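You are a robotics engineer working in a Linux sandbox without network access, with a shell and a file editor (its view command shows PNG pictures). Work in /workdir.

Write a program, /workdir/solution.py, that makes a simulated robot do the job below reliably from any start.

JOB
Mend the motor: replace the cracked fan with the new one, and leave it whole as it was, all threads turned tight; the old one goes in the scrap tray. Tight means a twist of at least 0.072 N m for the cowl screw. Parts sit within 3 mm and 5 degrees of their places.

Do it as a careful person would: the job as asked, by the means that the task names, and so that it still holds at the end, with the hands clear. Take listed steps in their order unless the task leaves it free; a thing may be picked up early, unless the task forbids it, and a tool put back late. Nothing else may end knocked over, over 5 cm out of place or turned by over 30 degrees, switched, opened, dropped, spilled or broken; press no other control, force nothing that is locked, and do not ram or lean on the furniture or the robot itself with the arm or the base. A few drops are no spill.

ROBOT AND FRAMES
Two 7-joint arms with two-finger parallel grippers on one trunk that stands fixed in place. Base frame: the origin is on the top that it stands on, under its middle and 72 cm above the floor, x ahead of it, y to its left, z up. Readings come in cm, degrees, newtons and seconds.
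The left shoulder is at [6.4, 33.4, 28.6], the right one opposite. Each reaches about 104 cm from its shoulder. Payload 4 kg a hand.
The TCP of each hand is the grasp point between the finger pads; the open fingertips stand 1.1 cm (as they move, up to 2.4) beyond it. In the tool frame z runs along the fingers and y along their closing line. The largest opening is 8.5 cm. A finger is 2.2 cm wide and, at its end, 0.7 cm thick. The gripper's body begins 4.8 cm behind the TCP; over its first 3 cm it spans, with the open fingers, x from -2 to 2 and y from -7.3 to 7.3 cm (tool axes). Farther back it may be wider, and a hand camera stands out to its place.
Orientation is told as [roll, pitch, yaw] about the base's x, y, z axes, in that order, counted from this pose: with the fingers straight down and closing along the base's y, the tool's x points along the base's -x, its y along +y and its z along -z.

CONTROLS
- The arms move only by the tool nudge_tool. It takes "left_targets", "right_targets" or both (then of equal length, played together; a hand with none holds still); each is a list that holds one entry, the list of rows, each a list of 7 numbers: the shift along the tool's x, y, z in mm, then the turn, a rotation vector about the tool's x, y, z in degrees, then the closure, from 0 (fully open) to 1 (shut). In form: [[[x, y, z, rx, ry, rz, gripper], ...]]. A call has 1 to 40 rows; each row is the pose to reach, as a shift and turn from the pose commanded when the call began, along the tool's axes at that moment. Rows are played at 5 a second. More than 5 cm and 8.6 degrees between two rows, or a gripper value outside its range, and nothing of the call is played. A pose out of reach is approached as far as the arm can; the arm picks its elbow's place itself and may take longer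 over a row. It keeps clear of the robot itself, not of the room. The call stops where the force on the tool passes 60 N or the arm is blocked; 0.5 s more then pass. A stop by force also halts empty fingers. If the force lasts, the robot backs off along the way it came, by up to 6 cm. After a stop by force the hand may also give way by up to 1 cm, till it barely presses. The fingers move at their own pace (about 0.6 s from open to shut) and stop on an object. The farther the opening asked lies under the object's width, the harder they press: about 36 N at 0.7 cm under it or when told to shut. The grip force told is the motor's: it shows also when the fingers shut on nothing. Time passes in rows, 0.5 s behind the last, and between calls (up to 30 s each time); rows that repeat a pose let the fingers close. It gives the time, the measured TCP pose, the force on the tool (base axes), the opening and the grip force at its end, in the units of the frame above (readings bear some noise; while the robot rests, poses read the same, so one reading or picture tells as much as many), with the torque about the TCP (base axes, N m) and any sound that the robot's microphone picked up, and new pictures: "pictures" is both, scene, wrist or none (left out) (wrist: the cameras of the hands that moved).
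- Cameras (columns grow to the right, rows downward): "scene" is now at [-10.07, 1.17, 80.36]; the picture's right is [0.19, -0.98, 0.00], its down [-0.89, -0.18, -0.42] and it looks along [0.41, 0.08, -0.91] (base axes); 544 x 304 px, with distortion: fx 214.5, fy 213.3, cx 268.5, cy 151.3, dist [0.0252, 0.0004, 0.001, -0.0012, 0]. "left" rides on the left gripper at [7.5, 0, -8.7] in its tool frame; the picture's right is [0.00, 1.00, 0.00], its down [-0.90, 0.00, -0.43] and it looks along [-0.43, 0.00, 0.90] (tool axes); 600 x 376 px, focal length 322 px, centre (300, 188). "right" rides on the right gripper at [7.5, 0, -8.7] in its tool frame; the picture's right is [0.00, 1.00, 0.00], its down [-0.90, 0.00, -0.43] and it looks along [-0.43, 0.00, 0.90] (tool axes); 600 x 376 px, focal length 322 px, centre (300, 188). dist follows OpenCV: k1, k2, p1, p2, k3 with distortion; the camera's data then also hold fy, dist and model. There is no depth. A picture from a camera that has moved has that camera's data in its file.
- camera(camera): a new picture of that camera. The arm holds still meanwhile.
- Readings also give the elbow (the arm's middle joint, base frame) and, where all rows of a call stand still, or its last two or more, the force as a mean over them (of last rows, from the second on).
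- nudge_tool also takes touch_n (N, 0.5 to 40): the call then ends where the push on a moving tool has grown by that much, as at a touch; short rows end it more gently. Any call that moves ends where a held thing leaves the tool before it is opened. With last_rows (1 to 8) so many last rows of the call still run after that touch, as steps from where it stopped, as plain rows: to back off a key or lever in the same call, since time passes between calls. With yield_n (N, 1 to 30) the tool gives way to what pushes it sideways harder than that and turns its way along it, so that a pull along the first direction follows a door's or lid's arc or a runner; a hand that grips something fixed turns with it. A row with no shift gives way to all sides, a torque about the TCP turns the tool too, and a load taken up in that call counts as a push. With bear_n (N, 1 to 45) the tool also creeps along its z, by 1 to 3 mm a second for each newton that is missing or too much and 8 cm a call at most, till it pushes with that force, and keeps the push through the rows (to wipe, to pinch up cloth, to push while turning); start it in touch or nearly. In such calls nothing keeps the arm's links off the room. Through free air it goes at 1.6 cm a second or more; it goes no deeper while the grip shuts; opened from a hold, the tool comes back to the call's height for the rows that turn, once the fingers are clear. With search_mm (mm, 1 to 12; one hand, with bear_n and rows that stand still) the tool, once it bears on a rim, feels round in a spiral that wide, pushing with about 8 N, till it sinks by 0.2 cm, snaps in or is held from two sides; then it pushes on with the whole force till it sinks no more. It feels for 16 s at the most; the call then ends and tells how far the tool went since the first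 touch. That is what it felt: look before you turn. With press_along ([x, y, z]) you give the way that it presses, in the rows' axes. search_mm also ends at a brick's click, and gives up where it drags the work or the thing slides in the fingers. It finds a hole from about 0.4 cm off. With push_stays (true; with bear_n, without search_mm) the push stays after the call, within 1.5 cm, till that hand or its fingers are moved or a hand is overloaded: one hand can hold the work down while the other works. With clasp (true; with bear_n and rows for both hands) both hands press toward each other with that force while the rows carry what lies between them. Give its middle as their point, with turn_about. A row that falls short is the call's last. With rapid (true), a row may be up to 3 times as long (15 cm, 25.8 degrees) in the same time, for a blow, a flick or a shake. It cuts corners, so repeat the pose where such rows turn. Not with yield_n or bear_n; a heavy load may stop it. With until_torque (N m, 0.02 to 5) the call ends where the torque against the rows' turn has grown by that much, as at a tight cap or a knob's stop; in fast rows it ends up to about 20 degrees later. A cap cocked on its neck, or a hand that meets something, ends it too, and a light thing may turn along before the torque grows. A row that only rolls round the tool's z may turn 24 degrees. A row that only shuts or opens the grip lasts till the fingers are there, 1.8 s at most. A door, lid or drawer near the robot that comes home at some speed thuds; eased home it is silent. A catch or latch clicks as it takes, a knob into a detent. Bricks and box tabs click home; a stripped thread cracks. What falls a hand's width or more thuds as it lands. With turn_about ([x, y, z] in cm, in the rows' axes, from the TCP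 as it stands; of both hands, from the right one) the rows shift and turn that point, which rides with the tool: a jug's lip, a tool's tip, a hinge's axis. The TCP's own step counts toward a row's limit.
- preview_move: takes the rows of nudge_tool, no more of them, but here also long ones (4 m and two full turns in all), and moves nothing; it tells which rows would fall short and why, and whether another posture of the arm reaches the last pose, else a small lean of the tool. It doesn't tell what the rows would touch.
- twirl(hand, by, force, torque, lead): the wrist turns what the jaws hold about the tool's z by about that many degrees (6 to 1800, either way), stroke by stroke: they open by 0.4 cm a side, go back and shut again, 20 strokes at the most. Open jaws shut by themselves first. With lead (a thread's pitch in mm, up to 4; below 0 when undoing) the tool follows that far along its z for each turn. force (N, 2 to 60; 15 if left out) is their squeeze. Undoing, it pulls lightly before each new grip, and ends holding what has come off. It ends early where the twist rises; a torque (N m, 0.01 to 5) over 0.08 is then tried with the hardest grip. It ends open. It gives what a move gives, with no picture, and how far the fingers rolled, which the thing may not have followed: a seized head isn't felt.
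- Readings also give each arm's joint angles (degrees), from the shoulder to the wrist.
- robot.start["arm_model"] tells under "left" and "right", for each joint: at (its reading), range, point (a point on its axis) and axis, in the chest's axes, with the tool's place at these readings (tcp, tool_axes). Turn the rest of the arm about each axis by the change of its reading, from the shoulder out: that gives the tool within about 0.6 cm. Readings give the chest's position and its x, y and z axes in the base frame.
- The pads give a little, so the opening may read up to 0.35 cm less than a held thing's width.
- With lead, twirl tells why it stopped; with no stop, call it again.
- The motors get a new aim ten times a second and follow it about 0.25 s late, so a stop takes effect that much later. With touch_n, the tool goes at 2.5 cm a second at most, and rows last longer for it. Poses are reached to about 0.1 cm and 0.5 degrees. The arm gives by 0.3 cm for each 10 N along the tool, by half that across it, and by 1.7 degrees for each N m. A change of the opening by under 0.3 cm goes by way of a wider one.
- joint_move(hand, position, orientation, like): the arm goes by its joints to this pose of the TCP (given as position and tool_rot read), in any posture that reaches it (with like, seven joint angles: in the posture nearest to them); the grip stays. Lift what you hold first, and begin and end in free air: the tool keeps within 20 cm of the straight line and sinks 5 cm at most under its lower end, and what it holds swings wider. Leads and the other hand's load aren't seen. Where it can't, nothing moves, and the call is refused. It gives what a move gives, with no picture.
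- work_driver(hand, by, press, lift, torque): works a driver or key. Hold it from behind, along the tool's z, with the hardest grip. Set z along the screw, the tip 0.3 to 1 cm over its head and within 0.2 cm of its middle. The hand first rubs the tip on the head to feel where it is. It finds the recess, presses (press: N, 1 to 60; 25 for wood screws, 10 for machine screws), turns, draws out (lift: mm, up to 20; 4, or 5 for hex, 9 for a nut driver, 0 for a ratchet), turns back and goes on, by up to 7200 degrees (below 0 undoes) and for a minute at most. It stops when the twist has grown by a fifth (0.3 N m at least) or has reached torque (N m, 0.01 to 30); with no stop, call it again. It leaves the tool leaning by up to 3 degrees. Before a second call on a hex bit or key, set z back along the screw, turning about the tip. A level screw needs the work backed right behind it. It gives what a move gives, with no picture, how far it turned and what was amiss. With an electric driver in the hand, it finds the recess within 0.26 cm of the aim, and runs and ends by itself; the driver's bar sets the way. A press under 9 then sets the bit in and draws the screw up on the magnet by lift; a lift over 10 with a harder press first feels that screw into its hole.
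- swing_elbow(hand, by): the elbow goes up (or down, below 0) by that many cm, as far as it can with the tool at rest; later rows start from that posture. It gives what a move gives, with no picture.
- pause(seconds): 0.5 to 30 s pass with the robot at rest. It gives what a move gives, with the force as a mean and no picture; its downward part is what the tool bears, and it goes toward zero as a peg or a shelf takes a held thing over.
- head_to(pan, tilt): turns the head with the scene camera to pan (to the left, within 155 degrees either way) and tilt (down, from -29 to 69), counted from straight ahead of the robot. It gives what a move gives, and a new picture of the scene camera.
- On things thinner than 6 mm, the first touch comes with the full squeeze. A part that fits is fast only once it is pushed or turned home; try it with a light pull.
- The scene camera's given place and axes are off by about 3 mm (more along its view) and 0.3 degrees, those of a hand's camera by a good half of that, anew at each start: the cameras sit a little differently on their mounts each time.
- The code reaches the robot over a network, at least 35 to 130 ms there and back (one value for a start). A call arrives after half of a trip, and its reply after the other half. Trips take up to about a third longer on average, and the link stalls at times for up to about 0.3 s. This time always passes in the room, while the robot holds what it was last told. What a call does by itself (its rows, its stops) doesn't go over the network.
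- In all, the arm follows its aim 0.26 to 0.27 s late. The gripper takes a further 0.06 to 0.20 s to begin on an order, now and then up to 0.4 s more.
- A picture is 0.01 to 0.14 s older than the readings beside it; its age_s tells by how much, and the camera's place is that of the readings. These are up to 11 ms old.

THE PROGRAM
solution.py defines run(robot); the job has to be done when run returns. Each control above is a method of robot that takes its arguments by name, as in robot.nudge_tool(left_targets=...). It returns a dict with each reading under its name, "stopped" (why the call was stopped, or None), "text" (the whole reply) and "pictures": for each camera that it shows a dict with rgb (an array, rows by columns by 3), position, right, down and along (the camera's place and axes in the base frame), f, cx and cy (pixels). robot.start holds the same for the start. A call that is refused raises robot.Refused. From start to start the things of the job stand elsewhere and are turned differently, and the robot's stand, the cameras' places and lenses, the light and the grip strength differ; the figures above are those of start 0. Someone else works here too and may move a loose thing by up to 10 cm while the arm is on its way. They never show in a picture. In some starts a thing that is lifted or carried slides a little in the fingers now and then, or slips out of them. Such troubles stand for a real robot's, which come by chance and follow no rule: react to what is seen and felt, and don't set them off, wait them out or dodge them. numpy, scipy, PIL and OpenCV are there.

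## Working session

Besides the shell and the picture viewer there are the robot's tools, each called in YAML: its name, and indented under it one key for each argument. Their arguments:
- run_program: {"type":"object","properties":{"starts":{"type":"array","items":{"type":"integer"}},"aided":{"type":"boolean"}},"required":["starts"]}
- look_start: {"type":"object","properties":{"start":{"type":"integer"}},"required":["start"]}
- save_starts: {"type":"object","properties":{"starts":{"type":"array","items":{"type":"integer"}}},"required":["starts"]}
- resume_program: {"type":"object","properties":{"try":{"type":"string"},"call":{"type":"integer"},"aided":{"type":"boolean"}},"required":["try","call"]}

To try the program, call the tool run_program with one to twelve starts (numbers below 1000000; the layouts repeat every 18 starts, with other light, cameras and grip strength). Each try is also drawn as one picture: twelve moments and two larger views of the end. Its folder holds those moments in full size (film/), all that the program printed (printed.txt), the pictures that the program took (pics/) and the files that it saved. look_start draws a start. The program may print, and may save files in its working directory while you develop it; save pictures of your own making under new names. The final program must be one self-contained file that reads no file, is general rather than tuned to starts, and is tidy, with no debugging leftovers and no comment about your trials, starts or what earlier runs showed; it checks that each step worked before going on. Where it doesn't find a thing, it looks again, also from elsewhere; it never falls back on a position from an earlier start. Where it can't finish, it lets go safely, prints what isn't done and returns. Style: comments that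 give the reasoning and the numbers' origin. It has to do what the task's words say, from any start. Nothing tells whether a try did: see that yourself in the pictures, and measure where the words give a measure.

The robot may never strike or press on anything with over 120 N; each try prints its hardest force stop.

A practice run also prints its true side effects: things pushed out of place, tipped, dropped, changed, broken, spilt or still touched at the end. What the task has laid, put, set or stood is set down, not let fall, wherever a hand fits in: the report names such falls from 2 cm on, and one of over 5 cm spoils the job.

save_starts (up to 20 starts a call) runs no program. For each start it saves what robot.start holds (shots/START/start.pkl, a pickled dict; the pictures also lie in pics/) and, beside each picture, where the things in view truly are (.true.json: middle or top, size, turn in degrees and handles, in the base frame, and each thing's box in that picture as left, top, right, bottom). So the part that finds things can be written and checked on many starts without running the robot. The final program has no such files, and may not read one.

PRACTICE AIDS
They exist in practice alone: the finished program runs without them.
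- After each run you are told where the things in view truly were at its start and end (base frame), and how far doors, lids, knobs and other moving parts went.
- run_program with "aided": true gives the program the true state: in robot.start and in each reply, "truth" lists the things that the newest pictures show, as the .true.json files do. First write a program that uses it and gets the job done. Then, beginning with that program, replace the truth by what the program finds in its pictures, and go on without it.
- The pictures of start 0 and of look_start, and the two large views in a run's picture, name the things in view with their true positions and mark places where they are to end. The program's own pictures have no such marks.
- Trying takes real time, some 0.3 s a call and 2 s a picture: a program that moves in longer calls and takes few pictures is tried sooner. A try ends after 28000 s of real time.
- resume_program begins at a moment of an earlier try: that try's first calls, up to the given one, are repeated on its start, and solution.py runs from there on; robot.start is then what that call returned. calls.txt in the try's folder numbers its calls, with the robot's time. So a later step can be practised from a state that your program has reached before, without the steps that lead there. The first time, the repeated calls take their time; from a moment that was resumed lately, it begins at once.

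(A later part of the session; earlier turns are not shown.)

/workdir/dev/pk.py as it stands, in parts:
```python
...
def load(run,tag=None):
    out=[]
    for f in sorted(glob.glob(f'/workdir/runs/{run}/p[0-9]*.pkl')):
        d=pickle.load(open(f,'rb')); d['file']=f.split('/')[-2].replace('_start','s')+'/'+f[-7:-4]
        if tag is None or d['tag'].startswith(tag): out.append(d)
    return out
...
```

run_program:
  starts: [79,80,81,82,83,84,85,86,87,88,89,91]

```text
start 79: the program ran to its end; ended at 421 s after 219 calls; force stops 0; side effects: none; picture: runs/053_start79/film.png
truly, at the start (base frame, cm): new fan middle [25.0, -5.3, 1.1], turned 29.0 degrees; fan cowl middle [37.5, 12.0, 14.7], turned 45.0 degrees; cowl screw middle [33.4, 7.9, 12.5], turned 45.0 degrees; cowl screw middle [41.6, 16.1, 12.5], turned 45.0 degrees; cracked fan middle [37.5, 12.0, 14.0], turned 45.0 degrees; scrap tray top [17.9, 21.4, 0.4], turned -71.0 degrees; electric cross screwdriver middle [51.5, 36.2, 15.9], turned 45.0 degrees; way bar (green end pushed in: it drives in; red: o middle [51.2, 36.5, 10.8], slid to -0.5 (shut -0.5, open 0.5); electric cross screwdriver shaft middle [51.6, 36.1, 5.5], turned to -0.0 degrees (shut 0.0, open 360.0); leaflet middle [36.1, 53.7, 13.3], turned 49.0 degrees
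truly, at the end (base frame, cm): new fan middle [37.4, 12.0, 14.0], turned 45.0 degrees; fan cowl middle [37.4, 12.0, 14.7], turned 45.0 degrees; cowl screw middle [33.4, 7.9, 12.5], turned -118.0 degrees; cowl screw middle [41.6, 16.1, 12.5], turned 20.0 degrees; cracked fan middle [18.5, 20.9, 1.5], turned 60.0 degrees; scrap tray top [17.9, 21.4, 0.4], turned -71.0 degrees; electric cross screwdriver middle [51.4, 36.2, 15.9], turned 45.0 degrees; scrap tray middle [17.9, 21.4, 2.0], turned 19.0 degrees; electric cross screwdriver shaft middle [51.6, 36.1, 5.5], turned to 3836.3 degrees (shut 0.0, open 360.0)
truly, parts that move: way bar (green end pushed in: it drives in; red: o slides from -5 (shut) to 5 (open) mm: -5 at the start, -5 to 5 on the way, -5 at the end; electric cross screwdriver shaft turns from 0 (shut) to 360 (open) degrees: -0 at the start, -0 to 8607.7 on the way, 3836.3 at the end
The motor is mended, and the cracked fan is in the scrap tray.

start 80: the program ran to its end; ended at 465 s after 230 calls; force stops 0; side effects: none; picture: runs/053_start80/film.png
truly, at the start (base frame, cm): new fan middle [34.0, -2.7, 1.1], turned -106.0 degrees; fan cowl middle [44.5, 19.1, 14.7], turned 45.0 degrees; cowl screw middle [40.4, 15.0, 12.5], turned 45.0 degrees; cowl screw middle [48.6, 23.2, 12.5], turned 45.0 degrees; cracked fan middle [44.5, 19.1, 14.0], turned 45.0 degrees; scrap tray top [21.0, 23.5, 0.4], turned -60.0 degrees; electric cross screwdriver middle [58.6, 43.2, 15.9], turned 45.0 degrees; way bar (green end pushed in: it drives in; red: o middle [58.3, 43.5, 10.8], slid to -0.5 (shut -0.5, open 0.5); electric cross screwdriver shaft middle [58.7, 43.2, 5.5], turned to -0.0 degrees (shut 0.0, open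 360.0); leaflet middle [22.0, 57.2, 13.3], turned 46.0 degrees; scrap tray middle [21.0, 23.5, 2.0], turned 30.0 degrees
truly, at the end (base frame, cm): new fan middle [44.5, 19.1, 14.0], turned -135.0 degrees; fan cowl middle [44.5, 19.1, 14.7], turned 45.0 degrees; cowl screw middle [40.4, 15.0, 12.5], turned -84.0 degrees; cowl screw middle [48.6, 23.2, 12.5], turned -28.0 degrees; cracked fan middle [21.5, 23.2, 1.5], turned 75.0 degrees; scrap tray top [21.0, 23.5, 0.4], turned -60.0 degrees; electric cross screwdriver middle [58.5, 43.4, 15.9], turned 45.0 degrees; scrap tray middle [21.0, 23.5, 2.0], turned 30.0 degrees
truly, parts that move: way bar (green end pushed in: it drives in; red: o slides from -5 (shut) to 5 (open) mm: -5 at the start, -5 to 5 on the way, -5 at the end; electric cross screwdriver shaft turns from 0 (shut) to 360 (open) degrees: -0 at the start, -0 to 8376.8 on the way, 3577 at the end
The cracked fan slipped out of the fingers; picking it up again.
The motor is mended, and the cracked fan is in the scrap tray.

start 81: the program ran to its end; ended at 488 s after 270 calls; force stops 0; side effects: none; picture: runs/053_start81/film.png
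truly, at the start (base frame, cm): new fan middle [33.2, 59.3, 1.1], turned 84.0 degrees; fan cowl middle [26.2, 44.5, 14.7], turned -135.0 degrees; cowl screw middle [30.3, 48.6, 12.5], turned -135.0 degrees; cracked fan middle [26.2, 44.5, 14.0], turned -135.0 degrees; scrap tray top [52.7, 35.4, 0.4], turned 134.0 degrees; leaflet middle [34.4, 3.1, 13.3], turned -149.0 degrees; electric cross screwdriver middle [12.1, 20.4, 15.9], turned -135.0 degrees; scrap tray middle [52.7, 35.4, 2.0], turned -136.0 degrees
truly, at the end (base frame, cm): new fan middle [26.2, 44.5, 14.0], turned 45.0 degrees; fan cowl middle [26.2, 44.5, 14.7], turned -135.0 degrees; cowl screw middle [30.3, 48.6, 12.5], turned 8.0 degrees; cracked fan middle [52.5, 35.4, 1.5], turned -161.0 degrees; scrap tray top [52.7, 35.4, 0.4], turned 134.0 degrees; leaflet middle [34.4, 3.1, 13.3], turned -149.0 degrees; electric cross screwdriver middle [12.0, 20.8, 15.9], turned -135.0 degrees; way bar (green end pushed in: it drives in; red: o middle [12.4, 20.3, 10.9], slid to -0.5 (shut -0.5, open 0.5); scrap tray middle [52.7, 35.4, 2.0], turned -136.0 degrees
truly, parts that move: way bar (green end pushed in: it drives in; red: o slides from -5 (shut) to 5 (open) mm: -5 at the start, -5 to 5 on the way, -5 at the end; electric cross screwdriver shaft turns from 0 (shut) to 360 (open) degrees: -0 at the start, -0 to 12516.8 on the way, 7710.1 at the end
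The motor is mended, and the cracked fan is in the scrap tray.

start 82: the program ran to its end; ended at 348 s after 217 calls; force stops 0; side effects: ret cowl is still touched; picture: runs/053_start82/film.png
truly, at the start (base frame, cm): new fan middle [35.7, -12.7, 1.1], turned 56.0 degrees; fan cowl middle [19.8, 5.7, 14.7], turned 135.0 degrees; cracked fan middle [19.8, 5.7, 14.0], turned 135.0 degrees; scrap tray top [28.6, -27.7, 0.4], turned 41.0 degrees; scrap tray middle [28.6, -27.7, 2.0], turned 131.0 degrees
truly, at the end (base frame, cm): new fan middle [19.9, 5.7, 14.0], turned 135.0 degrees; fan cowl middle [23.3, 1.7, 31.5], turned 155.0 degrees; cowl screw middle [28.5, -0.8, 29.4], turned -116.0 degrees; cowl screw middle [17.9, 4.1, 29.1], turned 34.0 degrees; cracked fan middle [28.6, -27.7, 1.5], turned 135.0 degrees; scrap tray top [28.6, -27.7, 0.4], turned 41.0 degrees; electric cross screwdriver middle [-4.3, 20.0, 15.9], turned 135.0 degrees; yellow cowls bin middle [31.1, -70.7, 4.5], turned 137.0 degrees; scrap tray middle [28.6, -27.7, 2.0], turned 131.0 degrees
truly, parts that move: way bar (green end pushed in: it drives in; red: o slides from -5 (shut) to 5 (open) mm: -5 at the start, -5 to -5 on the way, -5 at the end; electric cross screwdriver shaft turns from 0 (shut) to 360 (open) degrees: -0 at the start, -0 to 8308 on the way, 8308 at the end
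Trying again, as the cowl doesn't go home.
Stopped: row 1 steps farther than a row can; nothing moved. Not done: put the cowl back; tighten the cowl screws and put the driver back

start 83: the program ran to its end; ended at 485 s after 254 calls; force stops 0; side effects: none; picture: runs/053_start83/film.png
truly, at the start (base frame, cm): new fan middle [28.8, -1.8, 1.1], turned -170.0 degrees; fan cowl middle [16.3, 9.2, 14.7], turned 135.0 degrees; cracked fan middle [16.3, 9.2, 14.0], turned 135.0 degrees; scrap tray top [18.8, -20.3, 0.4], turned 65.0 degrees; scrap tray middle [18.8, -20.3, 2.0], turned 155.0 degrees
truly, at the end (base frame, cm): new fan middle [16.3, 9.3, 14.0], turned 135.0 degrees; fan cowl middle [16.3, 9.1, 14.7], turned 135.0 degrees; cowl screw middle [20.4, 5.1, 12.5], turned 133.0 degrees; cowl screw middle [12.2, 13.3, 12.5], turned 65.0 degrees; cracked fan middle [18.7, -19.9, 1.5], turned 121.0 degrees; scrap tray top [18.8, -20.3, 0.4], turned 65.0 degrees; electric cross screwdriver middle [-7.9, 23.2, 15.9], turned 135.0 degrees; scrap tray middle [18.8, -20.3, 2.0], turned 155.0 degrees; leaflet middle [-17.0, -7.3, 13.3], turned 139.0 degrees; yellow cowls bin middle [27.6, -67.2, 4.5], turned 137.0 degrees
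truly, parts that move: way bar (green end pushed in: it drives in; red: o slides from -5 (shut) to 5 (open) mm: -5 at the start, -5 to 5 on the way, -5 at the end; electric cross screwdriver shaft turns from 0 (shut) to 360 (open) degrees: -0 at the start, -0 to 8512.2 on the way, 3639.6 at the end
The motor is mended, and the cracked fan is in the scrap tray.

start 84: the program ran to its end; ended at 450 s after 213 calls; force stops 0; side effects: none; picture: runs/053_start84/film.png
truly, at the start (base frame, cm): new fan middle [24.0, -4.7, 1.1], turned 85.0 degrees; fan cowl middle [16.3, 9.2, 14.7], turned 135.0 degrees; cracked fan middle [16.3, 9.2, 14.0], turned 135.0 degrees; scrap tray top [33.1, -20.5, 0.4], turned 22.0 degrees; scrap tray middle [33.1, -20.5, 2.0], turned 112.0 degrees
truly, at the end (base frame, cm): new fan middle [16.2, 9.2, 14.0], turned 135.0 degrees; fan cowl middle [16.3, 9.1, 14.7], turned 135.0 degrees; cowl screw middle [20.4, 5.1, 12.5], turned 62.0 degrees; cowl screw middle [12.2, 13.3, 12.5], turned 135.0 degrees; cracked fan middle [33.1, -20.5, 1.5], turned 135.0 degrees; scrap tray top [33.1, -20.5, 0.4], turned 22.0 degrees; electric cross screwdriver middle [-7.8, 23.1, 15.9], turned 135.0 degrees; yellow cowls bin middle [27.6, -67.2, 4.5], turned 137.0 degrees; scrap tray middle [33.1, -20.5, 2.0], turned 112.0 degrees
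truly, parts that move: way bar (green end pushed in: it drives in; red: o slides from -5 (shut) to 5 (open) mm: -5 at the start, -5 to 5 on the way, -5 at the end; electric cross screwdriver shaft turns from 0 (shut) to 360 (open) degrees: -0 at the start, -0 to 9139.5 on the way, 4402 at the end
The motor is mended, and the cracked fan is in the scrap tray.

start 85: the program ran to its end; ended at 468 s after 261 calls; force stops 0; side effects: none; picture: runs/053_start85/film.png
truly, at the start (base frame, cm): new fan middle [40.3, -8.1, 1.1], turned -81.0 degrees; fan cowl middle [23.3, 2.1, 14.7], turned 135.0 degrees; cracked fan middle [23.3, 2.1, 14.0], turned 135.0 degrees; scrap tray top [21.3, -21.1, 0.4], turned 79.0 degrees; scrap tray middle [21.3, -21.1, 2.0], turned 169.0 degrees
truly, at the end (base frame, cm): new fan middle [23.3, 2.1, 14.0], turned -45.0 degrees; fan cowl middle [23.4, 2.1, 14.7], turned 135.0 degrees; cowl screw middle [27.4, -2.0, 12.5], turned -43.0 degrees; cracked fan middle [21.4, -21.1, 1.5], turned 120.0 degrees; scrap tray top [21.3, -21.1, 0.4], turned 79.0 degrees; electric cross screwdriver middle [-0.9, 16.1, 15.9], turned 135.0 degrees; scrap tray middle [21.3, -21.1, 2.0], turned 169.0 degrees
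truly, parts that move: electric cross screwdriver shaft turns from 0 (shut) to 360 (open) degrees: -0 at the start, -0 to 8217.3 on the way, 3529.9 at the end; way bar (green end pushed in: it drives in; red: o slides from -5 (shut) to 5 (open) mm: -5 at the start, -5 to 5 on the way, -5 at the end
The motor is mended, and the cracked fan is in the scrap tray.

start 86: the program ran to its end; ended at 471 s after 254 calls; force stops 0; side effects: none; picture: runs/053_start86/film.png
truly, at the start (base frame, cm): new fan middle [45.3, 63.2, 1.1], turned 22.0 degrees; fan cowl middle [26.2, 44.5, 14.7], turned -135.0 degrees; cowl screw middle [30.3, 48.6, 12.5], turned -135.0 degrees; cracked fan middle [26.2, 44.5, 14.0], turned -135.0 degrees; scrap tray top [59.8, 38.1, 0.4], turned 130.0 degrees; leaflet middle [36.2, 15.2, 13.3], turned -127.0 degrees; electric cross screwdriver middle [12.1, 20.4, 15.9], turned -135.0 degrees; scrap tray middle [59.8, 38.1, 2.0], turned -140.0 degrees
truly, at the end (base frame, cm): new fan middle [26.2, 44.6, 14.0], turned 45.0 degrees; fan cowl middle [26.1, 44.5, 14.7], turned -135.0 degrees; cowl screw middle [30.3, 48.6, 12.5], turned 65.0 degrees; cracked fan middle [58.9, 38.2, 1.5], turned -150.0 degrees; electric cross screwdriver middle [12.4, 20.4, 15.9], turned -136.0 degrees; way bar (green end pushed in: it drives in; red: o middle [12.6, 20.1, 10.8], slid to -0.5 (shut -0.5, open 0.5); leaflet middle [36.2, 15.2, 13.3], turned -127.0 degrees; scrap tray middle [59.8, 38.1, 2.0], turned -140.0 degrees
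truly, parts that move: electric cross screwdriver shaft turns from 0 (shut) to 360 (open) degrees: -0 at the start, -0 to 8652.3 on the way, 3988 at the end; way bar (green end pushed in: it drives in; red: o slides from -5 (shut) to 5 (open) mm: -5 at the start, -5 to 5 on the way, -5 at the end
The motor is mended, and the cracked fan is in the scrap tray.

start 87: the program ran to its end; ended at 455 s after 234 calls; force stops 0; side effects: none; picture: runs/053_start87/film.png
truly, at the start (base frame, cm): new fan middle [34.1, 58.6, 1.1], turned 75.0 degrees; fan cowl middle [26.2, 44.5, 14.7], turned -135.0 degrees; cowl screw middle [30.3, 48.6, 12.5], turned -135.0 degrees; cracked fan middle [26.2, 44.5, 14.0], turned -135.0 degrees; scrap tray top [57.7, 56.5, 0.4], turned 106.0 degrees; leaflet middle [39.8, 12.7, 13.3], turned -140.0 degrees; electric cross screwdriver middle [12.1, 20.4, 15.9], turned -135.0 degrees; scrap tray middle [57.7, 56.5, 2.0], turned -164.0 degrees
truly, at the end (base frame, cm): new fan middle [26.1, 44.6, 14.0], turned 45.0 degrees; fan cowl middle [26.1, 44.6, 14.7], turned -135.0 degrees; cowl screw middle [30.3, 48.6, 12.5], turned -115.0 degrees; cracked fan middle [57.4, 56.6, 1.5], turned -135.0 degrees; scrap tray top [57.7, 56.5, 0.4], turned 106.0 degrees; electric cross screwdriver middle [11.9, 20.4, 15.9], turned -135.0 degrees; leaflet middle [39.8, 12.7, 13.3], turned -140.0 degrees; way bar (green end pushed in: it drives in; red: o middle [12.3, 20.1, 10.9], slid to -0.5 (shut -0.5, open 0.5); scrap tray middle [57.7, 56.5, 2.0], turned -164.0 degrees
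truly, parts that move: electric cross screwdriver shaft turns from 0 (shut) to 360 (open) degrees: -0 at the start, -0 to 8697.9 on the way, 3874.7 at the end; way bar (green end pushed in: it drives in; red: o slides from -5 (shut) to 5 (open) mm: -5 at the start, -5 to 5 on the way, -5 at the end
The motor is mended, and the cracked fan is in the scrap tray.

start 88: the program ran to its end; ended at 427 s after 232 calls; force stops 0; side effects: none; picture: runs/053_start88/film.png
truly, at the start (base frame, cm): new fan middle [40.1, 55.5, 1.1], turned 122.0 degrees; fan cowl middle [26.2, 44.5, 14.7], turned -135.0 degrees; cracked fan middle [26.2, 44.5, 14.0], turned -135.0 degrees; scrap tray top [58.6, 41.9, 0.4], turned 111.0 degrees; leaflet middle [41.5, 11.5, 13.3], turned -130.0 degrees; electric cross screwdriver middle [12.1, 20.4, 15.9], turned -135.0 degrees; scrap tray middle [58.6, 41.9, 2.0], turned -159.0 degrees
truly, at the end (base frame, cm): new fan middle [26.2, 44.6, 14.0], turned 45.0 degrees; fan cowl middle [26.1, 44.5, 14.7], turned -135.0 degrees; cowl screw middle [30.3, 48.6, 12.5], turned 100.0 degrees; cracked fan middle [58.5, 42.0, 1.5], turned -150.0 degrees; scrap tray top [58.6, 41.9, 0.4], turned 111.0 degrees; leaflet middle [41.5, 11.5, 13.3], turned -130.0 degrees; electric cross screwdriver middle [12.3, 20.5, 15.9], turned -135.0 degrees; scrap tray middle [58.6, 41.9, 2.0], turned -159.0 degrees
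truly, parts that move: electric cross screwdriver shaft turns from 0 (shut) to 360 (open) degrees: -0 at the start, -0 to 8895.9 on the way, 4120.2 at the end; way bar (green end pushed in: it drives in; red: o slides from -5 (shut) to 5 (open) mm: -5 at the start, -5 to 5 on the way, -5 at the end
The motor is mended, and the cracked fan is in the scrap tray.

start 89: the program ran to its end; ended at 106 s after 42 calls; force stops 0; side effects: none; picture: runs/053_start89/film.png
truly, at the start (base frame, cm): new fan middle [33.4, 59.2, 1.1], turned -62.0 degrees; fan cowl middle [26.2, 44.5, 14.7], turned -135.0 degrees; cowl screw middle [30.3, 48.6, 12.5], turned -135.0 degrees; cracked fan middle [26.2, 44.5, 14.0], turned -135.0 degrees; scrap tray top [59.4, 42.6, 0.4], turned 142.0 degrees; leaflet middle [41.2, 9.3, 13.3], turned -148.0 degrees; electric cross screwdriver middle [12.1, 20.4, 15.9], turned -135.0 degrees
truly, at the end (base frame, cm): new fan middle [33.4, 59.2, 1.1], turned -62.0 degrees; fan cowl middle [26.2, 44.5, 14.7], turned -135.0 degrees; cowl screw middle [30.3, 48.6, 12.5], turned -135.0 degrees; cowl screw middle [22.1, 40.4, 12.5], turned -135.0 degrees; cracked fan middle [26.2, 44.5, 14.0], turned -135.0 degrees; scrap tray top [59.4, 42.6, 0.4], turned 142.0 degrees; leaflet middle [41.2, 9.3, 13.3], turned -148.0 degrees; electric cross screwdriver middle [12.1, 20.4, 15.9], turned -135.0 degrees
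truly, parts that move: electric cross screwdriver shaft turns from 0 (shut) to 360 (open) degrees: -0 at the start, -0 to -0 on the way, -0 at the end; way bar (green end pushed in: it drives in; red: o slides from -5 (shut) to 5 (open) mm: -5 at the start, -5 to -5 on the way, -5 at the end
Trying again, as the motor can't be measured.
Stopped: the motor can't be measured. Not done: find the motor, the driver, the new fan and the tray; undo the cowl screws; take the cowl off; put the cracked fan in the scrap tray; fit the new fan; p

start 91: the program ran to its end; ended at 430 s after 235 calls; force stops 0; side effects: none; picture: runs/053_start91/film.png
truly, at the start (base frame, cm): new fan middle [40.1, 57.3, 1.1], turned 104.0 degrees; fan cowl middle [26.2, 44.5, 14.7], turned -135.0 degrees; cowl screw middle [30.3, 48.6, 12.5], turned -135.0 degrees; cracked fan middle [26.2, 44.5, 14.0], turned -135.0 degrees; scrap tray top [60.6, 42.3, 0.4], turned 131.0 degrees; leaflet middle [43.3, 2.2, 13.3], turned -146.0 degrees; electric cross screwdriver middle [12.1, 20.4, 15.9], turned -135.0 degrees; scrap tray middle [60.6, 42.3, 2.0], turned -139.0 degrees
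truly, at the end (base frame, cm): new fan middle [26.2, 44.5, 14.0], turned 45.0 degrees; fan cowl middle [26.2, 44.6, 14.7], turned -135.0 degrees; cowl screw middle [30.3, 48.6, 12.5], turned -164.0 degrees; cracked fan middle [60.3, 42.4, 1.5], turned -149.0 degrees; scrap tray top [60.6, 42.3, 0.4], turned 131.0 degrees; leaflet middle [43.3, 2.2, 13.3], turned -146.0 degrees; electric cross screwdriver middle [12.0, 20.8, 15.9], turned -135.0 degrees; way bar (green end pushed in: it drives in; red: o middle [12.4, 20.3, 10.9], slid to -0.5 (shut -0.5, open 0.5); scrap tray middle [60.6, 42.3, 2.0], turned -139.0 degrees
truly, parts that move: way bar (green end pushed in: it drives in; red: o slides from -5 (shut) to 5 (open) mm: -5 at the start, -5 to 5 on the way, -5 at the end; electric cross screwdriver shaft turns from 0 (shut) to 360 (open) degrees: -0 at the start, -0 to 8563 on the way, 3671.1 at the end
The motor is mended, and the cracked fan is in the scrap tray.
```

```bash
cd /workdir; cat runs/053_start89/log.txt | cut -c1-220 | head -60; echo; sed -n '/== refit_cowl/,$p' runs/053_start82/log.txt | cut -c1-260
```

```text
== survey
  1   2s s look_round<survey
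  2   4s s look_round<survey
  3   6s s look_round<survey
    straightened left [-23.  -3.  -1.  86.   0.  98.   0.]
  4  18s l look_down<locate<survey [25. 43. 37.] q [-26 -14   2 106   0  87   0]
    find motor near [25.  43.1]: [26.56 44.9   0.18] h44.9 l[0. 0.] #0.67 (5.7s)
  5  26s l calibrate<survey [26.6 44.9 45.3] q [-26 -10   3  88   1 101  -1]
  6  31s l calibrate<survey [26.6 44.9 45.1] q [ -42  -10   -8   88   -2  101 -117]
  7  33s l calibrate<survey [26.5 44.8 31.1] q [ -44   -9  -11  114   -2   75 -117]
  8  38s l calibrate<survey [26.5 44.9 31.2] q [-28  -9   2 114   0  76   0]
  9  43s l calibrate<survey [26.6 44.9 31.2] q [-14 -10  14 114   2  75 116]
 10  45s l calibrate<survey [26.6 44.9 45.1] q [-12 -10  14  89   2 101 116]
Trying again, as the motor can't be measured.
 11  58s s look_round<survey
 12  60s s look_round<survey
 13  62s s look_round<survey
 14  67s l look_down<locate<survey [26.6 44.9 37. ] q [-29 -10   1 104   0  86   0]
    find motor near [26.6 44.9]: [26.61 44.97  0.26] h45.0 l[0. 0.] #0.67,0.74,0.69 (4.7s)
 15  74s l calibrate<survey [26.6 44.9 45.2] q [-28 -10   2  88   0 101   0]
 16  79s l calibrate<survey [26.6 45.  45.3] q [ -46  -10  -12   88   -2  101 -116]
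 17  81s l calibrate<survey [26.5 45.  31.3] q [ -46   -9  -12  113   -2   75 -116]
 18  86s l calibrate<survey [26.7 44.9 31.3] q [-29  -9   1 113   0  76   0]
 19  91s l calibrate<survey [26.6 45.  31.2] q [-16 -10  12 114   2  75 118]
 20  93s l calibrate<survey [26.6 44.9 45.3] q [-15 -10  12  89   2 101 117]
Traceback (most recent call last):
  File "solution.py", line 1639, in persist
    try: return _persist(self, step)
                ~~~~~~~~^^^^^^^^^^^^
  File "solution.py", line 1529, in persist
    return step()
  File "solution.py", line 1274, in survey
    self.calibrate(self.hand_for(self.motor.p + UP * 17, driver + UP * 19))
    ~~~~~~~~~~~~~~^^^^^^^^^^^^^^^^^^^^^^^^^^^^^^^^^^^^^^^^^^^^^^^^^^^^^^^^^
  File "solution.py", line 1584, in outer
    r = inner(self, *a, **k)
  File "solution.py", line 1073, in calibrate
    raise Trouble("the motor can't be measured")
<run_path>.Trouble: the motor can't be measured

l_rot: [0.1, 0.0, 89.7]
left_contact_force: [0.2, -0.1, -0.2]
left_moment: [0.02, 0.01, 0.03]
left_width: 8.5
left_grasp_force: 0.1
left_joint angles: [-14.6, -10.1, 11.7, 88.6, 2.1, 101.4, 116.8]
left_elbow: [-1.37, 31.66, 69.95]
right_position: [37.61, 1.43, 34.95]
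right_tool_rot: [0.0, 0.0, 0.0]
right_contact_force: [0.4, 0.1, 1.0]
right_moment: [0.04, -0.02, 0.03]
right_width: 8.52
right_grasp_force: 0.2
right_joint angles: [48.1, 21.4, 1.2, 72.0, -0.5, 86.6, 133.1]
right_elbow: [16.58, -21.8, 67.83]
left joints allow a turn about the tool's z of: [60.0, -300.0]
chest position: [0.0, 0.01, 28.57]
chest axes: [[1.0, 0.0, 0.0], [0.0, 1.0, 0.0], [0.0, 0.0, 1.0]]
head pan, tilt: [-0.1, 64.9]
 21  93s l  [26.6 44.9 45.3] q [-15 -10  12  89   2 101 117]

== refit_cowl
 29 267s l approach<grip<take<fetch<refit_cowl [-4.  20.  30.8] q [146 -21  12 122   4  79  -2]
    peg [-4.27 20.28 19.71] h135.3 l[ 0.33 -1.65] #0.64
    shut 2.80
 30 276s l check_grip<take<fetch<refit_cowl [-4.4 20.2 30.7] q [147 -20  11 122   4  79  -3]
    held cowl: [ 0.   -0.02 -0.08] h-0.2 l[-0.35  0.08] #0.69
    screws stand True
 31 282s l check_grip<bring<fetch<refit_cowl [19.9  5.7 22.2] q [174 -18  99 119  20  60  50]
    held cowl: [-0.01  0.02  0.08] h-0.1 l[ 0.17 -0.05] #0.68
    screws offset [ 0.06  0.23 -0.  ]
    !! nudge_tool ['left hand out of reach, approached as far as the arm can: row 5 (row 5: joint 1 at its end (1 is at the shoulder); short by 0.4 cm and 0.0 degrees)']
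    !! nudge_tool ['left hand out of reach, approached as far as the arm can: row 1 (row 1: joint 1 at its end (1 is at the shoulder); short by 2.0 cm and 0.0 degrees)']
    !! nudge_tool ['left hand out of reach, approached as far as the arm can: row 1 (row 1: joint 1 at its end (1 is at the shoulder); short by 1.8 cm and 1.0 degrees)']
    !! nudge_tool ['left hand out of reach, approached as far as the arm can: row 1 (row 1: joint 1 at its end (1 is at the shoulder); short by 1.8 cm and 1.0 degrees)']
    !! nudge_tool ['left hand out of reach, approached as far as the arm can: row 1 (row 1: joint 1 at its end (1 is at the shoulder); short by 1.6 cm and 1.0 degrees)']
    !! nudge_tool ['left hand out of reach, approached as far as the arm can: row 1 (row 1: joint 1 at its end (1 is at the shoulder); short by 1.6 cm and 1.0 degrees)']
    !! nudge_tool ['left hand out of reach, approached as far as the arm can: row 1 (row 1: joint 1 at its end (1 is at the shoulder); short by 1.5 cm and 1.0 degrees)']
    !! nudge_tool ['left hand out of reach, approached as far as the arm can: row 1 (row 1: joint 1 at its end (1 is at the shoulder); short by 1.6 cm and 1.0 degrees)']
    !! nudge_tool ['left hand out of reach, approached as far as the arm can: row 1 (row 1: joint 1 at its end (1 is at the shoulder); short by 1.5 cm and 1.0 degrees)']
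    !! nudge_tool ['left hand out of reach, approached as far as the arm can: row 1 (row 1: joint 1 at its end (1 is at the shoulder); short by 1.5 cm and 1.0 degrees)']
    !! nudge_tool ['left hand out of reach, approached as far as the arm can: row 1 (row 1: joint 1 at its end (1 is at the shoulder); short by 1.2 cm and 2.0 degrees)']
    !! nudge_tool ['left hand out of reach, approached as far as the arm can: row 1 (row 1: joint 1 at its end (1 is at the shoulder); short by 1.4 cm and 2.0 degrees)']
    !! nudge_tool ['left hand out of reach, approached as far as the arm can: row 1 (row 1: joint 1 at its end (1 is at the shoulder); short by 1.3 cm and 2.0 degrees)']
    !! nudge_tool ['left hand out of reach, approached as far as the arm can: row 1 (row 1: joint 1 at its end (1 is at the shoulder); short by 1.3 cm and 2.0 degrees)']
    !! nudge_tool ['left hand out of reach, approached as far as the arm can: row 1 (row 1: joint 1 at its end (1 is at the shoulder); short by 1.3 cm and 2.0 degrees)']
    !! nudge_tool ['left hand out of reach, approached as far as the arm can: row 1 (row 1: joint 1 at its end (1 is at the shoulder); short by 1.3 cm and 2.0 degrees)']
    !! nudge_tool ['left hand out of reach, approached as far as the arm can: row 1 (row 1: joint 1 at its end (1 is at the shoulder); short by 1.3 cm and 2.0 degrees)']
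    !! nudge_tool ['left hand out of reach, approached as far as the arm can: row 1 (row 1: joint 1 at its end (1 is at the shoulder); short by 1.3 cm and 2.0 degrees)']
    !! nudge_tool ['left hand out of reach, approached as far as the arm can: row 1 (row 1: joint 1 at its end (1 is at the shoulder); short by 1.2 cm and 1.0 degrees)']
    !! nudge_tool ['left hand out of reach, approached as far as the arm can: row 1 (row 1: joint 1 at its end (1 is at the shoulder); short by 1.2 cm and 2.0 degrees)']
    !! nudge_tool ['left hand out of reach, approached as far as the arm can: row 1 (row 1: joint 1 at its end (1 is at the shoulder); short by 1.3 cm and 2.0 degrees)']
    !! nudge_tool ['left hand out of reach, approached as far as the arm can: row 1 (row 1: joint 1 at its end (1 is at the shoulder); short by 1.3 cm and 2.0 degrees)']
    !! nudge_tool ['left hand out of reach, approached as far as the arm can: row 1 (row 1: joint 1 at its end (1 is at the shoulder); short by 1.2 cm and 2.0 degrees)']
    !! nudge_tool ['left hand out of reach, approached as far as the arm can: row 1 (row 1: joint 1 at its end (1 is at the shoulder); short by 1.2 cm and 2.0 degrees)']
    !! nudge_tool ['left hand out of reach, approached as far as the arm can: row 1 (row 1: joint 1 at its end (1 is at the shoulder); short by 1.2 cm and 2.0 degrees)']
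    !! nudge_tool ['left hand out of reach, approached as far as the arm can: row 1 (row 1: joint 1 at its end (1 is at the shoulder); short by 1.2 cm and 2.0 degrees)']
    !! nudge_tool ['left hand out of reach, approached as far as the arm can: row 1 (row 1: joint 1 at its end (1 is at the shoulder); short by 1.2 cm and 2.0 degrees)']
    !! nudge_tool ['left hand out of reach, approached as far as the arm can: row 1 (row 1: joint 1 at its end (1 is at the shoulder); short by 1.2 cm and 2.0 degrees)']
    !! nudge_tool ['left hand out of reach, approached as far as the arm can: row 1 (row 1: joint 1 at its end (1 is at the shoulder); short by 1.2 cm and 2.0 degrees)']
    !! nudge_tool ['left hand out of reach, approached as far as the arm can: row 1 (row 1: joint 1 at its end (1 is at the shoulder); short by 1.3 cm and 2.0 degrees)']
    !! nudge_tool ['left hand out of reach, approached as far as the arm can: row 1 (row 1: joint 1 at its end (1 is at the shoulder); short by 1.3 cm and 2.0 degrees)']
    !! nudge_tool ['left hand out of reach, approached as far as the arm can: row 5 (row 5: joint 1 at its end (1 is at the shoulder); short by 0.3 cm and 1.0 degrees)']
    stop: stopped in row 4 (left hand): the force on the tool changed by as much as was asked; the c [20.45  5.38 19.34] [-1.7  1.   0. ]
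    !! nudge_tool ['left hand out of reach, approached as far as the arm can: row 4 (row 4: joint 1 at its end (1 is at the shoulder); short by 0.3 cm and 0.0 degrees)']
    !! nudge_tool ['left hand out of reach, approached as far as the arm can: row 1 (row 1: joint 1 at its end (1 is at the shoulder); short by 0.4 cm and 0.0 degrees)']
 32 312s l check_grip<insert<start_screws<refit_cowl [20.4  5.4 19.2] q [176 -28  95 123  33  56  36]
    held cowl: [-0.01 -0.02 -0.05] h0.1 l[-0.34  0.02] #0.66
    !! nudge_tool ['left hand out of reach, approached as far as the arm can: row 1 (row 1: joint 1 at its end (1 is at the shoulder); short by 0.7 cm and 2.0 degrees)']
    !! nudge_tool ['left hand out of reach, approached as far as the arm can: row 1 (row 1: joint 1 at its end (1 is at the shoulder); short by 0.7 cm and 2.0 degrees)']
    !! nudge_tool ['left hand out of reach, approached as far as the arm can: row 1 (row 1: joint 1 at its end (1 is at the shoulder); short by 0.8 cm and 2.0 degrees)']
    !! nudge_tool ['left hand out of reach, approached as far as the arm can: row 1 (row 1: joint 1 at its end (1 is at the shoulder); short by 0.8 cm and 2.0 degrees)']
    !! nudge_tool ['left hand out of reach, approached as far as the arm can: row 1 (row 1: joint 1 at its end (1 is at the shoulder); short by 0.8 cm and 2.0 degrees)']
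    !! nudge_tool ['left hand out of reach, approached as far as the arm can: row 1 (row 1: joint 1 at its end (1 is at the shoulder); short by 0.8 cm and 2.0 degrees)']
    stop: stopped in row 5 (left hand): the force on the tool changed by as much as was asked; the c [20.42  5.36 19.2 ] [-2.5  1.3  0.2]
    !! nudge_tool ['left hand out of reach, approached as far as the arm can: row 4 (row 4: joint 1 at its end (1 is at the shoulder); short by 0.4 cm and 1.0 degrees)']
    stop: stopped in row 3 (left hand): the force on the tool changed by as much as was asked; the c [20.43  5.37 19.12] [-2.   1.4 -0.1]
 33 320s l check_grip<insert<start_screws<refit_cowl [20.4  5.4 19.1] q [176 -31  92 123  37  59  30]
    held cowl: [ 0.01 -0.02  0.02] h-0.2 l[-0.33  0.03] #0.66
    !! nudge_tool ['left hand out of reach, approached as far as the arm can: row 1 (row 1: joint 1 at its end (1 is at the shoulder); short by 0.6 cm and 2.0 degrees)']
    !! nudge_tool ['left hand out of reach, approached as far as the arm can: row 1 (row 1: joint 1 at its end (1 is at the shoulder); short by 0.7 cm and 2.0 degrees)']
    !! nudge_tool ['left hand out of reach, approached as far as the arm can: row 1 (row 1: joint 1 at its end (1 is at the shoulder); short by 0.7 cm and 3.0 degrees)']
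    !! nudge_tool ['left hand out of reach, approached as far as the arm can: row 1 (row 1: joint 1 at its end (1 is at the shoulder); short by 0.7 cm and 3.0 degrees)']
    !! nudge_tool ['left hand out of reach, approached as far as the arm can: row 1 (row 1: joint 1 at its end (1 is at the shoulder); short by 0.7 cm and 3.0 degrees)']
    !! nudge_tool ['left hand out of reach, approached as far as the arm can: row 1 (row 1: joint 1 at its end (1 is at the shoulder); short by 0.7 cm and 2.0 degrees)']
    stop: stopped in row 3 (left hand): the force on the tool changed by as much as was asked; the c [20.42  5.37 19.07] [-1.   0.4  4. ]
    stop: stopped in row 4 (left hand): the force on the tool changed by as much as was asked; the c [20.4   5.35 19.05] [-0.8  0.3 -1.4]
    !! nudge_tool ['left hand out of reach, approached as far as the arm can: row 3 (row 3: joint 1 at its end (1 is at the shoulder); short by 0.3 cm and 0.0 degrees)']
 34 329s l check_grip<insert<start_screws<refit_cowl [20.4  5.4 19. ] q [175 -31  91 124  37  58  30]
    held cowl: [ 0.04 -0.11  0.04] h-0.1 l[-0.44 -0.5 ] #0.62
    !! nudge_tool ['left hand out of reach, approached as far as the arm can: row 1 (row 1: joint 1 at its end (1 is at the shoulder); short by 0.6 cm and 2.0 degrees)']
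    !! nudge_tool ['left hand out of reach, approached as far as the arm can: row 1 (row 1: joint 1 at its end (1 is at the shoulder); short by 0.6 cm and 2.0 degrees)']
    !! nudge_tool ['left hand out of reach, approached as far as the arm can: row 1 (row 1: joint 1 at its end (1 is at the shoulder); short by 0.6 cm and 2.0 degrees)']
    !! nudge_tool ['left hand out of reach, approached as far as the arm can: row 1 (row 1: joint 1 at its end (1 is at the shoulder); short by 0.5 cm and 2.0 degrees)']
    !! nudge_tool ['left hand out of reach, approached as far as the arm can: row 1 (row 1: joint 1 at its end (1 is at the shoulder); short by 0.4 cm and 1.0 degrees)']
    !! nudge_tool ['left hand out of reach, approached as far as the arm can: row 1 (row 1: joint 1 at its end (1 is at the shoulder); short by 0.4 cm and 2.0 degrees)']
    stop: stopped in row 3 (left hand): the force on the tool changed by as much as was asked; the c [20.29  5.55 18.94] [-0.7  0.5  2.9]
    stop: stopped in row 4 (left hand): the force on the tool changed by as much as was asked; the c [20.37  5.45 18.88] [0.4 1.7 3.9]
    !! nudge_tool ['left hand out of reach, approached as far as the arm can: row 3 (row 3: joint 1 at its end (1 is at the shoulder); short by 0.3 cm and 1.0 degrees)']
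 35 337s l check_grip<insert<start_screws<refit_cowl [20.4  5.4 18.9] q [176 -32  91 124  38  59  30]
    held cowl: [ 0.05 -0.1  -0.01] h-0.1 l[-1.36 -0.53] #0.55,0.55 (1.7s)
Trying again, as the cowl doesn't go home.
    free spot [30. -9.  0.]
    !! nudge_tool ['left hand out of reach, approached as far as the arm can: row 5 (row 5: joint 1 at its end (1 is at the shoulder); short by 1.5 cm and 6.0 degrees)']
    !! nudge_tool ['left hand out of reach, approached as far as the arm can: row 2 (row 2: joint 1 at its end (1 is at the shoulder); short by 1.1 cm and 2.0 degrees)']
    !! nudge_tool ['left hand out of reach, approached as far as the arm can: row 3 (row 3: joint 1 at its end (1 is at the shoulder); short by 0.6 cm and 1.0 degrees)']
follow([self.pose.shifted(shift)], stride, touch_n=newtons))
                ~~~~~~~~~~~^^^^^^^^^^^^^^^^^^^^^^^^^^^^^^^^^^^^^^^^^^^^^^^^^^^^^
  File "solution.py", line 705, in follow
    stopped = self.nudge(self.rows_to([poses[i] for i in part]), **options)['stopped']
              ~~~~~~~~~~^^^^^^^^^^^^^^^^^^^^^^^^^^^^^^^^^^^^^^^^^^^^^^^^^^^
  File "solution.py", line 678, in nudge
    reply = self.job.call('nudge_tool', **{f'{self.name}_targets': [rows]}, **options)
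  File "solution.py", line 1593, in call
    r = _Job.call(self, control, **a)
  File "solution.py", line 870, in call
    reply = getattr(self.robot, control)(**arguments)
    return self._answer()
           ~~~~~~~~~~~~^^
Refused: row 1 steps farther than a row can; nothing moved

 [175.4, -28.7, 91.5, 111.1, 31.9, 67.4, 19.8]
left_elbow: [25.79, 33.46, 65.64]
left hand out of reach, approached as far as the arm can: row 3 (row 3: joint 1 at its end (1 is at the shoulder); short by 0.6 cm and 1.0 degrees)
right_position: [23.47, -53.71, 42.12]
right_tool_rot: [-0.1, 0.0, 129.8]
right_contact_force: [0.0, 0.5, -0.3]
right_moment: [0.0, 0.0, 0.0]
right_width: 8.52
right_grasp_force: 0.0
right_joint angles: [-7.1, -8.6, 35.8, 91.9, 4.9, 95.1, -7.2]
right_elbow: [0.21, -32.79, 70.41]
left joints allow a turn about the tool's z of: [160.0, -200.0]
chest position: [0.01, -0.0, 28.59]
chest axes: [[1.0, 0.0, 0.0], [0.0, 1.0, 0.0], [0.0, 0.0, 1.0]]
head pan, tilt: [0.1, 65.0]
 36 345s l  [23.2  1.8 24.9] q [175 -29  92 111  32  67  20]
 37 345s r  [ 23.5 -53.7  42.1] q [-7 -9 36 92  5 95 -7]
Stopped: row 1 steps farther than a row can; nothing moved. Not done: put the cowl back; tighten the cowl screws and put the driver back
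```

```bash
cd /workdir; python3 dev/odd.py 053 | cut -c1-900; cat dev/pk.py; cat dev/base.py; cat dev/t30.py
```

```text
start79 | 3s str
start80 | 3s str | 21r on_motor cracked fan: [ 0.28  0.   13.28] h0.2 l[ 0.1  -0.63] #0.69 | 23r stop: stopped in row 10 (right hand): the held thing left the tool; the commanded pose is now th [21.65 23.51  6.16] [ 0.3 -0.4 -0.6] | 23r The cracked fan slipped out of the fingers; picking it up again. | 48l bear 3.0 x5 tip [27.03  6.98  1.57]
start81 | 3s str | 16l stop: stopped in row 5 (left hand): it sank and bears again, or is held from two sides; the comm [11.94 20.1  19.39] [ 0.5 -1.9 -1.9] | 16l bear 3.0 x5 tip [-27.03  -6.88   0.75] | 38l bear 6.0 x5 tip [ 5.87 -0.11 13.78] | 39l bear 6.0 x5 tip [-5.89  0.09 13.66] | 43l bear 3.0 x5 tip [-26.94  -7.07   0.84]
start82 | 3s str | 3s str | 31l nudge_tool ['left hand out of reach, approached as far as the arm can: row 5 (row 5: joint 1 at its end (1 is at the shoulder); short by 0.4 cm and 0.0 degrees)'] | 31l nudge_tool ['left hand out of reach, approached as far as the arm can: row 1 (row 1: joint 1 at its end (1 is at the shoulder); short by 2.0 cm and 0.0 degrees)'] | 31l nudge_tool ['left hand out of reach, approached as far as the arm can: row 1 (row 1: joint 1 at its end (1 is at the shoulder); short by 1.8 cm and 1.0 degrees)'] | 31l nudge_tool ['left hand out of reach, approached as far as the arm can: row 1 (row 1: joint 1 at its end (1 is at the shoulder); short by 1.8 cm and 1.0 degrees)'] | 31l nudge_tool ['left hand out of reach, approached as far as the arm can: row 1 (row 1: joint 1 at its end (1 is at the shoulder); short by 1.6 cm and 1.0 degrees)'] | 31l nudge_tool ['left hand 
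start83 | 3s str | 15l bear 3.0 x5 tip [27.16  6.98  1.7 ] | 27l stop: stopped in row 5 (left hand): it sank and bears again, or is held from two sides; the comm [16.3   9.26 16.59] [-0.1  0.  -0.1] | 27l bear 6.0 x5 tip [-0.03  0.01 13.04] | 37l bear 6.0 x5 tip [ 5.78 -0.01 13.55] | 38l bear 6.0 x5 tip [-5.78 -0.07 13.64]
start84 | 
start85 | 3s str | 22l str | 29l stop: stopped in row 5 (left hand): it sank and bears again, or is held from two sides; the comm [23.28  2.08 16.62] [ 0.6 -0.2  0.1] | 29l bear 6.0 x5 tip [ 0.   -0.   12.98] | 40l bear 6.0 x5 tip [-5.78 -0.04 13.6 ]
start86 | 15l bear 3.0 x5 tip [-27.11  -6.81   1.59] | 16l bear 3.0 x5 tip [-27.06  -7.01   1.68] | 33l str | 38l bear 6.0 x5 tip [ 5.72 -0.04 13.64] | 39l bear 6.0 x5 tip [-5.89  0.07 13.61]
start87 | 15l bear 3.0 x5 tip [-26.91  -7.03   2.04] | 16l bear 3.0 x5 tip [-27.09  -6.98   1.61] | 38l bear 6.0 x5 tip [ 5.72 -0.05 13.62] | 39l bear 6.0 x5 tip [-5.88  0.07 13.64]
start88 | 
start89 | 3s str | 10l Trying again, as the motor can't be measured. | 22r Stopped: the motor can't be measured. Not done: find the motor, the dr
start91 | 27l stop: stopped in row 5 (left hand): it sank and bears again, or is held from two sides; the comm [26.22 44.57 16.63] [-0.3  0.1  1. ] | 27l bear 6.0 x5 tip [-0.02 -0.05 12.98] | 38l bear 6.0 x5 tip [-5.92 -0.16 13.78]
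import pickle,glob,sys,cv2,numpy as np
def load(run,tag=None):
    out=[]
    for f in sorted(glob.glob(f'/workdir/runs/{run}/p[0-9]*.pkl')):
        d=pickle.load(open(f,'rb')); d['file']=f.split('/')[-2].replace('_start','s')+'/'+f[-7:-4]
        if tag is None or d['tag'].startswith(tag): out.append(d)
    return out
def sheet(ims,cols,out='/workdir/v/a.png'):
    ims=list(ims)
    while len(ims)%cols: ims.append(ims[0]*0)
    cv2.imwrite(out,np.vstack([np.hstack(ims[i:i+cols]) for i in range(0,len(ims),cols)]))
def bgr(d,g=0.75): return np.ascontiguousarray((255*(d['data']['rgb'][:,:,::-1]/255.)**g).astype(np.uint8))
def label(im,t): cv2.putText(im,t,(3,12),0,0.42,(0,255,255),1); return im
if __name__=='__main__':
    ds=load(sys.argv[1]); sc=float(sys.argv[2]); cols=int(sys.argv[3])
    if len(sys.argv)>4:
        ids=[int(x) for x in sys.argv[4].split(',')]; ds=[d for d in ds if int(d['file'][-3:]) in ids]
    sheet([label(cv2.resize(bgr(d),(int(600*sc),int(376*sc)),interpolation=cv2.INTER_AREA),d['file'][-3:]+' '+d['tag']) for d in ds],cols)
import sys,os,pickle,glob
sys.path.insert(0,'/workdir/dev')
from pk import *
for f in ('a_geometry','b_picture','c_vision'):
    p=f'/workdir/src/{f}.py'
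    if os.path.exists(p): exec(compile(open(p).read(),p,'exec'))
np.set_printoptions(precision=3,suppress=True,linewidth=200)
RUNS=['019_start7','019_start14','019_start11']+['020_start%d'%i for i in (1,2,3,4,7,8,10,11,12)]
class FakeArm:
    def __init__(s,mount=None,width=8.5): s.mount=np.zeros(6) if mount is None else mount; s.width=width
    def read(s,k): return s.width
def pic_of(d,mount=None): return Picture(d['data'],FakeArm(mount,d['read'][d['cam']+'_width']) if d['cam']!='scene' else None)
def tool(d,cam=None):
    cam=cam or d['cam']; r=d['read']
    return Pose(r[cam+'_position'],Rotation.from_euler('xyz',r[cam+'_tool_rot'],degrees=True).as_matrix()@np.diag([-1.,1,-1]))
def zoom(d,x,y,w,h,s,pts=None,g=0.75,interp=cv2.INTER_CUBIC):
    im=bgr(d,g); M=np.array([[s,0,-(x-w/2)*s],[0,s,-(y-h/2)*s]],float)
    out=cv2.warpAffine(im,M,(int(w*s),int(h*s)),flags=interp)
    for col,P in (pts or []):
        for p in np.reshape(P,(-1,2)):
            q=M@np.r_[p,1]
            if abs(q).max()<1e4: cv2.circle(out,(int(q[0]*16),int(q[1]*16)),16,col,-1,cv2.LINE_AA,4)
    return label(out,d['file']+' '+d['tag'])
def sample_(img,px):
    sh=px.shape[:-1]; m=px.reshape(-1,1,2).astype(np.float32)
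    out=np.concatenate([cv2.remap(img,m[i:i+30000],None,cv2.INTER_LINEAR,borderMode=cv2.BORDER_REPLICATE) for i in range(0,len(m),30000)])
    return out.reshape(sh+img.shape[2:])
CAL=pickle.load(open('/workdir/dev/cal.pkl','rb'))
def rect(pic,pose,z,half,n=600,plane='z'):
    a=np.linspace(-half,half,n); X,Y=np.meshgrid(a,-a)
    P=np.stack([X,Y,0*X+z],-1) if plane=='z' else np.stack([0*X+z[0],X,Y+z[1]],-1)
    return sample_(pic.rgb,pic.project(pose(P)))
def show(im,half,t='',g=0.6):
    im=np.ascontiguousarray((255*(np.clip(im,0,255)[:,:,::-1]/255)**g).astype(np.uint8)); n=len(im)
    for k in range(-int(half),int(half)+1):
        c=int(round((k+half)/(2*half)*(n-1))); cv2.line(im,(c,n//2-4),(c,n//2+4),(0,0,255),1); cv2.line(im,(n//2-4,c),(n//2+4,c),(0,0,255),1)
    return label(im,t)
from pk import *
ims=[]
for a in sys.argv[1:]:
    run,ids=a.split(':'); ids=[int(x) for x in ids.split(',')]
    ims+=[label(cv2.resize(bgr(d),(480,301),interpolation=cv2.INTER_AREA),d['file']) for d in load(run) if int(d['file'][-3:]) in ids]
sheet(ims,3)
```

```bash
cd /workdir/dev; python3 t30.py 053_start89:4,5,6,7,8,9,10,14; grep -n "q \[\|straight\|elbow\|==" ../runs/053_start82/log.txt | cut -c1-150 | head -60; python3 -c "
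import pickle
s=pickle.load(open('/workdir/shots/1001/start.pkl','rb'))
print(s['arm_model']['left']['range'],s['arm_model']['right']['range'])"
```

```text
1:== survey
5:    straightened left [23. 13. -1. 75.  0. 93.  0.]
6:    straightened right [20.  9.  0. 79.  0. 92.  0.]
7:  4  31s r look_down<locate<survey [19.6  7.  36.9] q [ 55  16 -22  77   6  88  -6]
9:  5  46s l calibrate<survey [19.8  6.  45.4] q [ 35   0 -27  80   0 100   1]
10:  6  50s l calibrate<survey [19.8  5.7 45.2] q [  35    0  -28   80    0  100 -119]
11:  7  52s l calibrate<survey [19.7  5.8 31.2] q [  35    1  -28  105    0   74 -120]
12:  8  57s l calibrate<survey [19.7  6.  31.3] q [ 33   1 -30 105   1  74   0]
13:  9  62s l calibrate<survey [19.7  5.8 31.1] q [ 31   1 -33 105   1  74 119]
14: 10  64s l calibrate<survey [19.9  5.8 45.3] q [ 30   0 -32  80   0 100 121]
19:== loosen_screws
20:    elbow up [ 83. -20. -28. 125. -10.  74. -61.]
21:    !! swing_elbow ['left hand out of reach, approached as far as the arm can: row 1']
22: 11  86s l approach<grip<take<take_driver<loosen_screws [-4.4 19.8 27.8] q [ 83 -20 -28 125 -10  74 -61]
25: 12 100s l check_grip<take<take_driver<loosen_screws [-4.4 19.6 29.5] q [ 83 -21 -27 122 -10  78 -61]
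29: 13 106s l check_grip<bring<onto_screw<undo<loosen_screws [15.6  9.8 35.5] q [ 80  -9  11 105   2  83   5]
34: 14 126s l check_grip<bring<onto_screw<undo<loosen_screws [23.8  1.6 35.5] q [72  7 14 91 -1 83 16]
39: 15 145s l check_grip<bring<stow_driver<loosen_screws [-4.2 19.8 29.3] q [ 85 -22 -26 123  -9  77 -62]
43: 16 160s l stow_driver<loosen_screws [-4.1 19.7 28.5] q [ 83 -21 -26 124 -10  75 -60]
45:== remove_cowl
46: 17 168s l approach<grip<take<remove_cowl [20.   5.6 23.3] q [ 88   5  28 116  -3  59  76]
49: 18 180s l check_grip<take<remove_cowl [19.8  5.6 23.5] q [ 87   5  26 116  -2  59  75]
52: 19 184s l check_grip<bring<hang_up<remove_cowl [-4.2 20.1 30. ] q [106 -20 -13 123  -5  77  18]
55: 20 198s l hang_up<remove_cowl [-3.9 20.2 31.8] q [106 -22 -12 120  -5  80  19]
57:== scrap_old_fan
58: 21 202s l approach<grip<take<scrap_old_fan [19.9  5.7 21.6] q [ 74   6  13 118  -2  56   2]
61: 22 211s l check_grip<take<scrap_old_fan [19.8  5.7 21.7] q [ 77   6  15 118  -2  56   3]
63: 23 219s l check_grip<bring<over<scrap_old_fan [ 28.7 -27.8   9.5] q [ 74  58  12  53 -11  71  -1]
67: 24 231s l scrap_old_fan [ 28.6 -27.7  10.4] q [ 75  57  14  53 -13  72   0]
68:== fit_new_fan
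69: 25 234s l approach<grip<take<fetch<fit_new_fan [ 35.6 -12.8   8.4] q [ 66  45  16  83 -14  54   6]
72: 26 245s l check_grip<take<fetch<fit_new_fan [ 35.8 -12.6   8.8] q [ 65  45  15  83 -13  54   6]
74: 27 252s l check_grip<bring<fetch<fit_new_fan [19.6  5.7 19.1] q [ 96   9  38 123  -8  50 -80]
77: 28 259s l fit_new_fan [19.6  5.6 22.7] q [ 98   5  37 118  -4  58 -86]
79:== refit_cowl
80: 29 267s l approach<grip<take<fetch<refit_cowl [-4.  20.  30.8] q [146 -21  12 122   4  79  -2]
83: 30 276s l check_grip<take<fetch<refit_cowl [-4.4 20.2 30.7] q [147 -20  11 122   4  79  -3]
86: 31 282s l check_grip<bring<fetch<refit_cowl [19.9  5.7 22.2] q [174 -18  99 119  20  60  50]
124: 32 312s l check_grip<insert<start_screws<refit_cowl [20.4  5.4 19.2] q [176 -28  95 123  33  56  36]
135: 33 320s l check_grip<insert<start_screws<refit_cowl [20.4  5.4 19.1] q [176 -31  92 123  37  59  30]
146: 34 329s l check_grip<insert<start_screws<refit_cowl [20.4  5.4 19. ] q [175 -31  91 124  37  58  30]
157: 35 337s l check_grip<insert<start_screws<refit_cowl [20.4  5.4 18.9] q [176 -32  91 124  38  59  30]
183:left_elbow: [25.79, 33.46, 65.64]
192:right_elbow: [0.21, -32.79, 70.41]
197: 36 345s l  [23.2  1.8 24.9] q [175 -29  92 111  32  67  20]
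198: 37 345s r  [ 23.5 -53.7  42.1] q [-7 -9 36 92  5 95 -7]
[[-175.0, 175.0], [-126.0, 126.0], [-175.0, 175.0], [2.0, 145.0], [-175.0, 175.0], [-117.0, 117.0], [-175.0, 175.0]] [[-175.0, 175.0], [-126.0, 126.0], [-175.0, 175.0], [2.0, 145.0], [-175.0, 175.0], [-117.0, 117.0], [-175.0, 175.0]]
```

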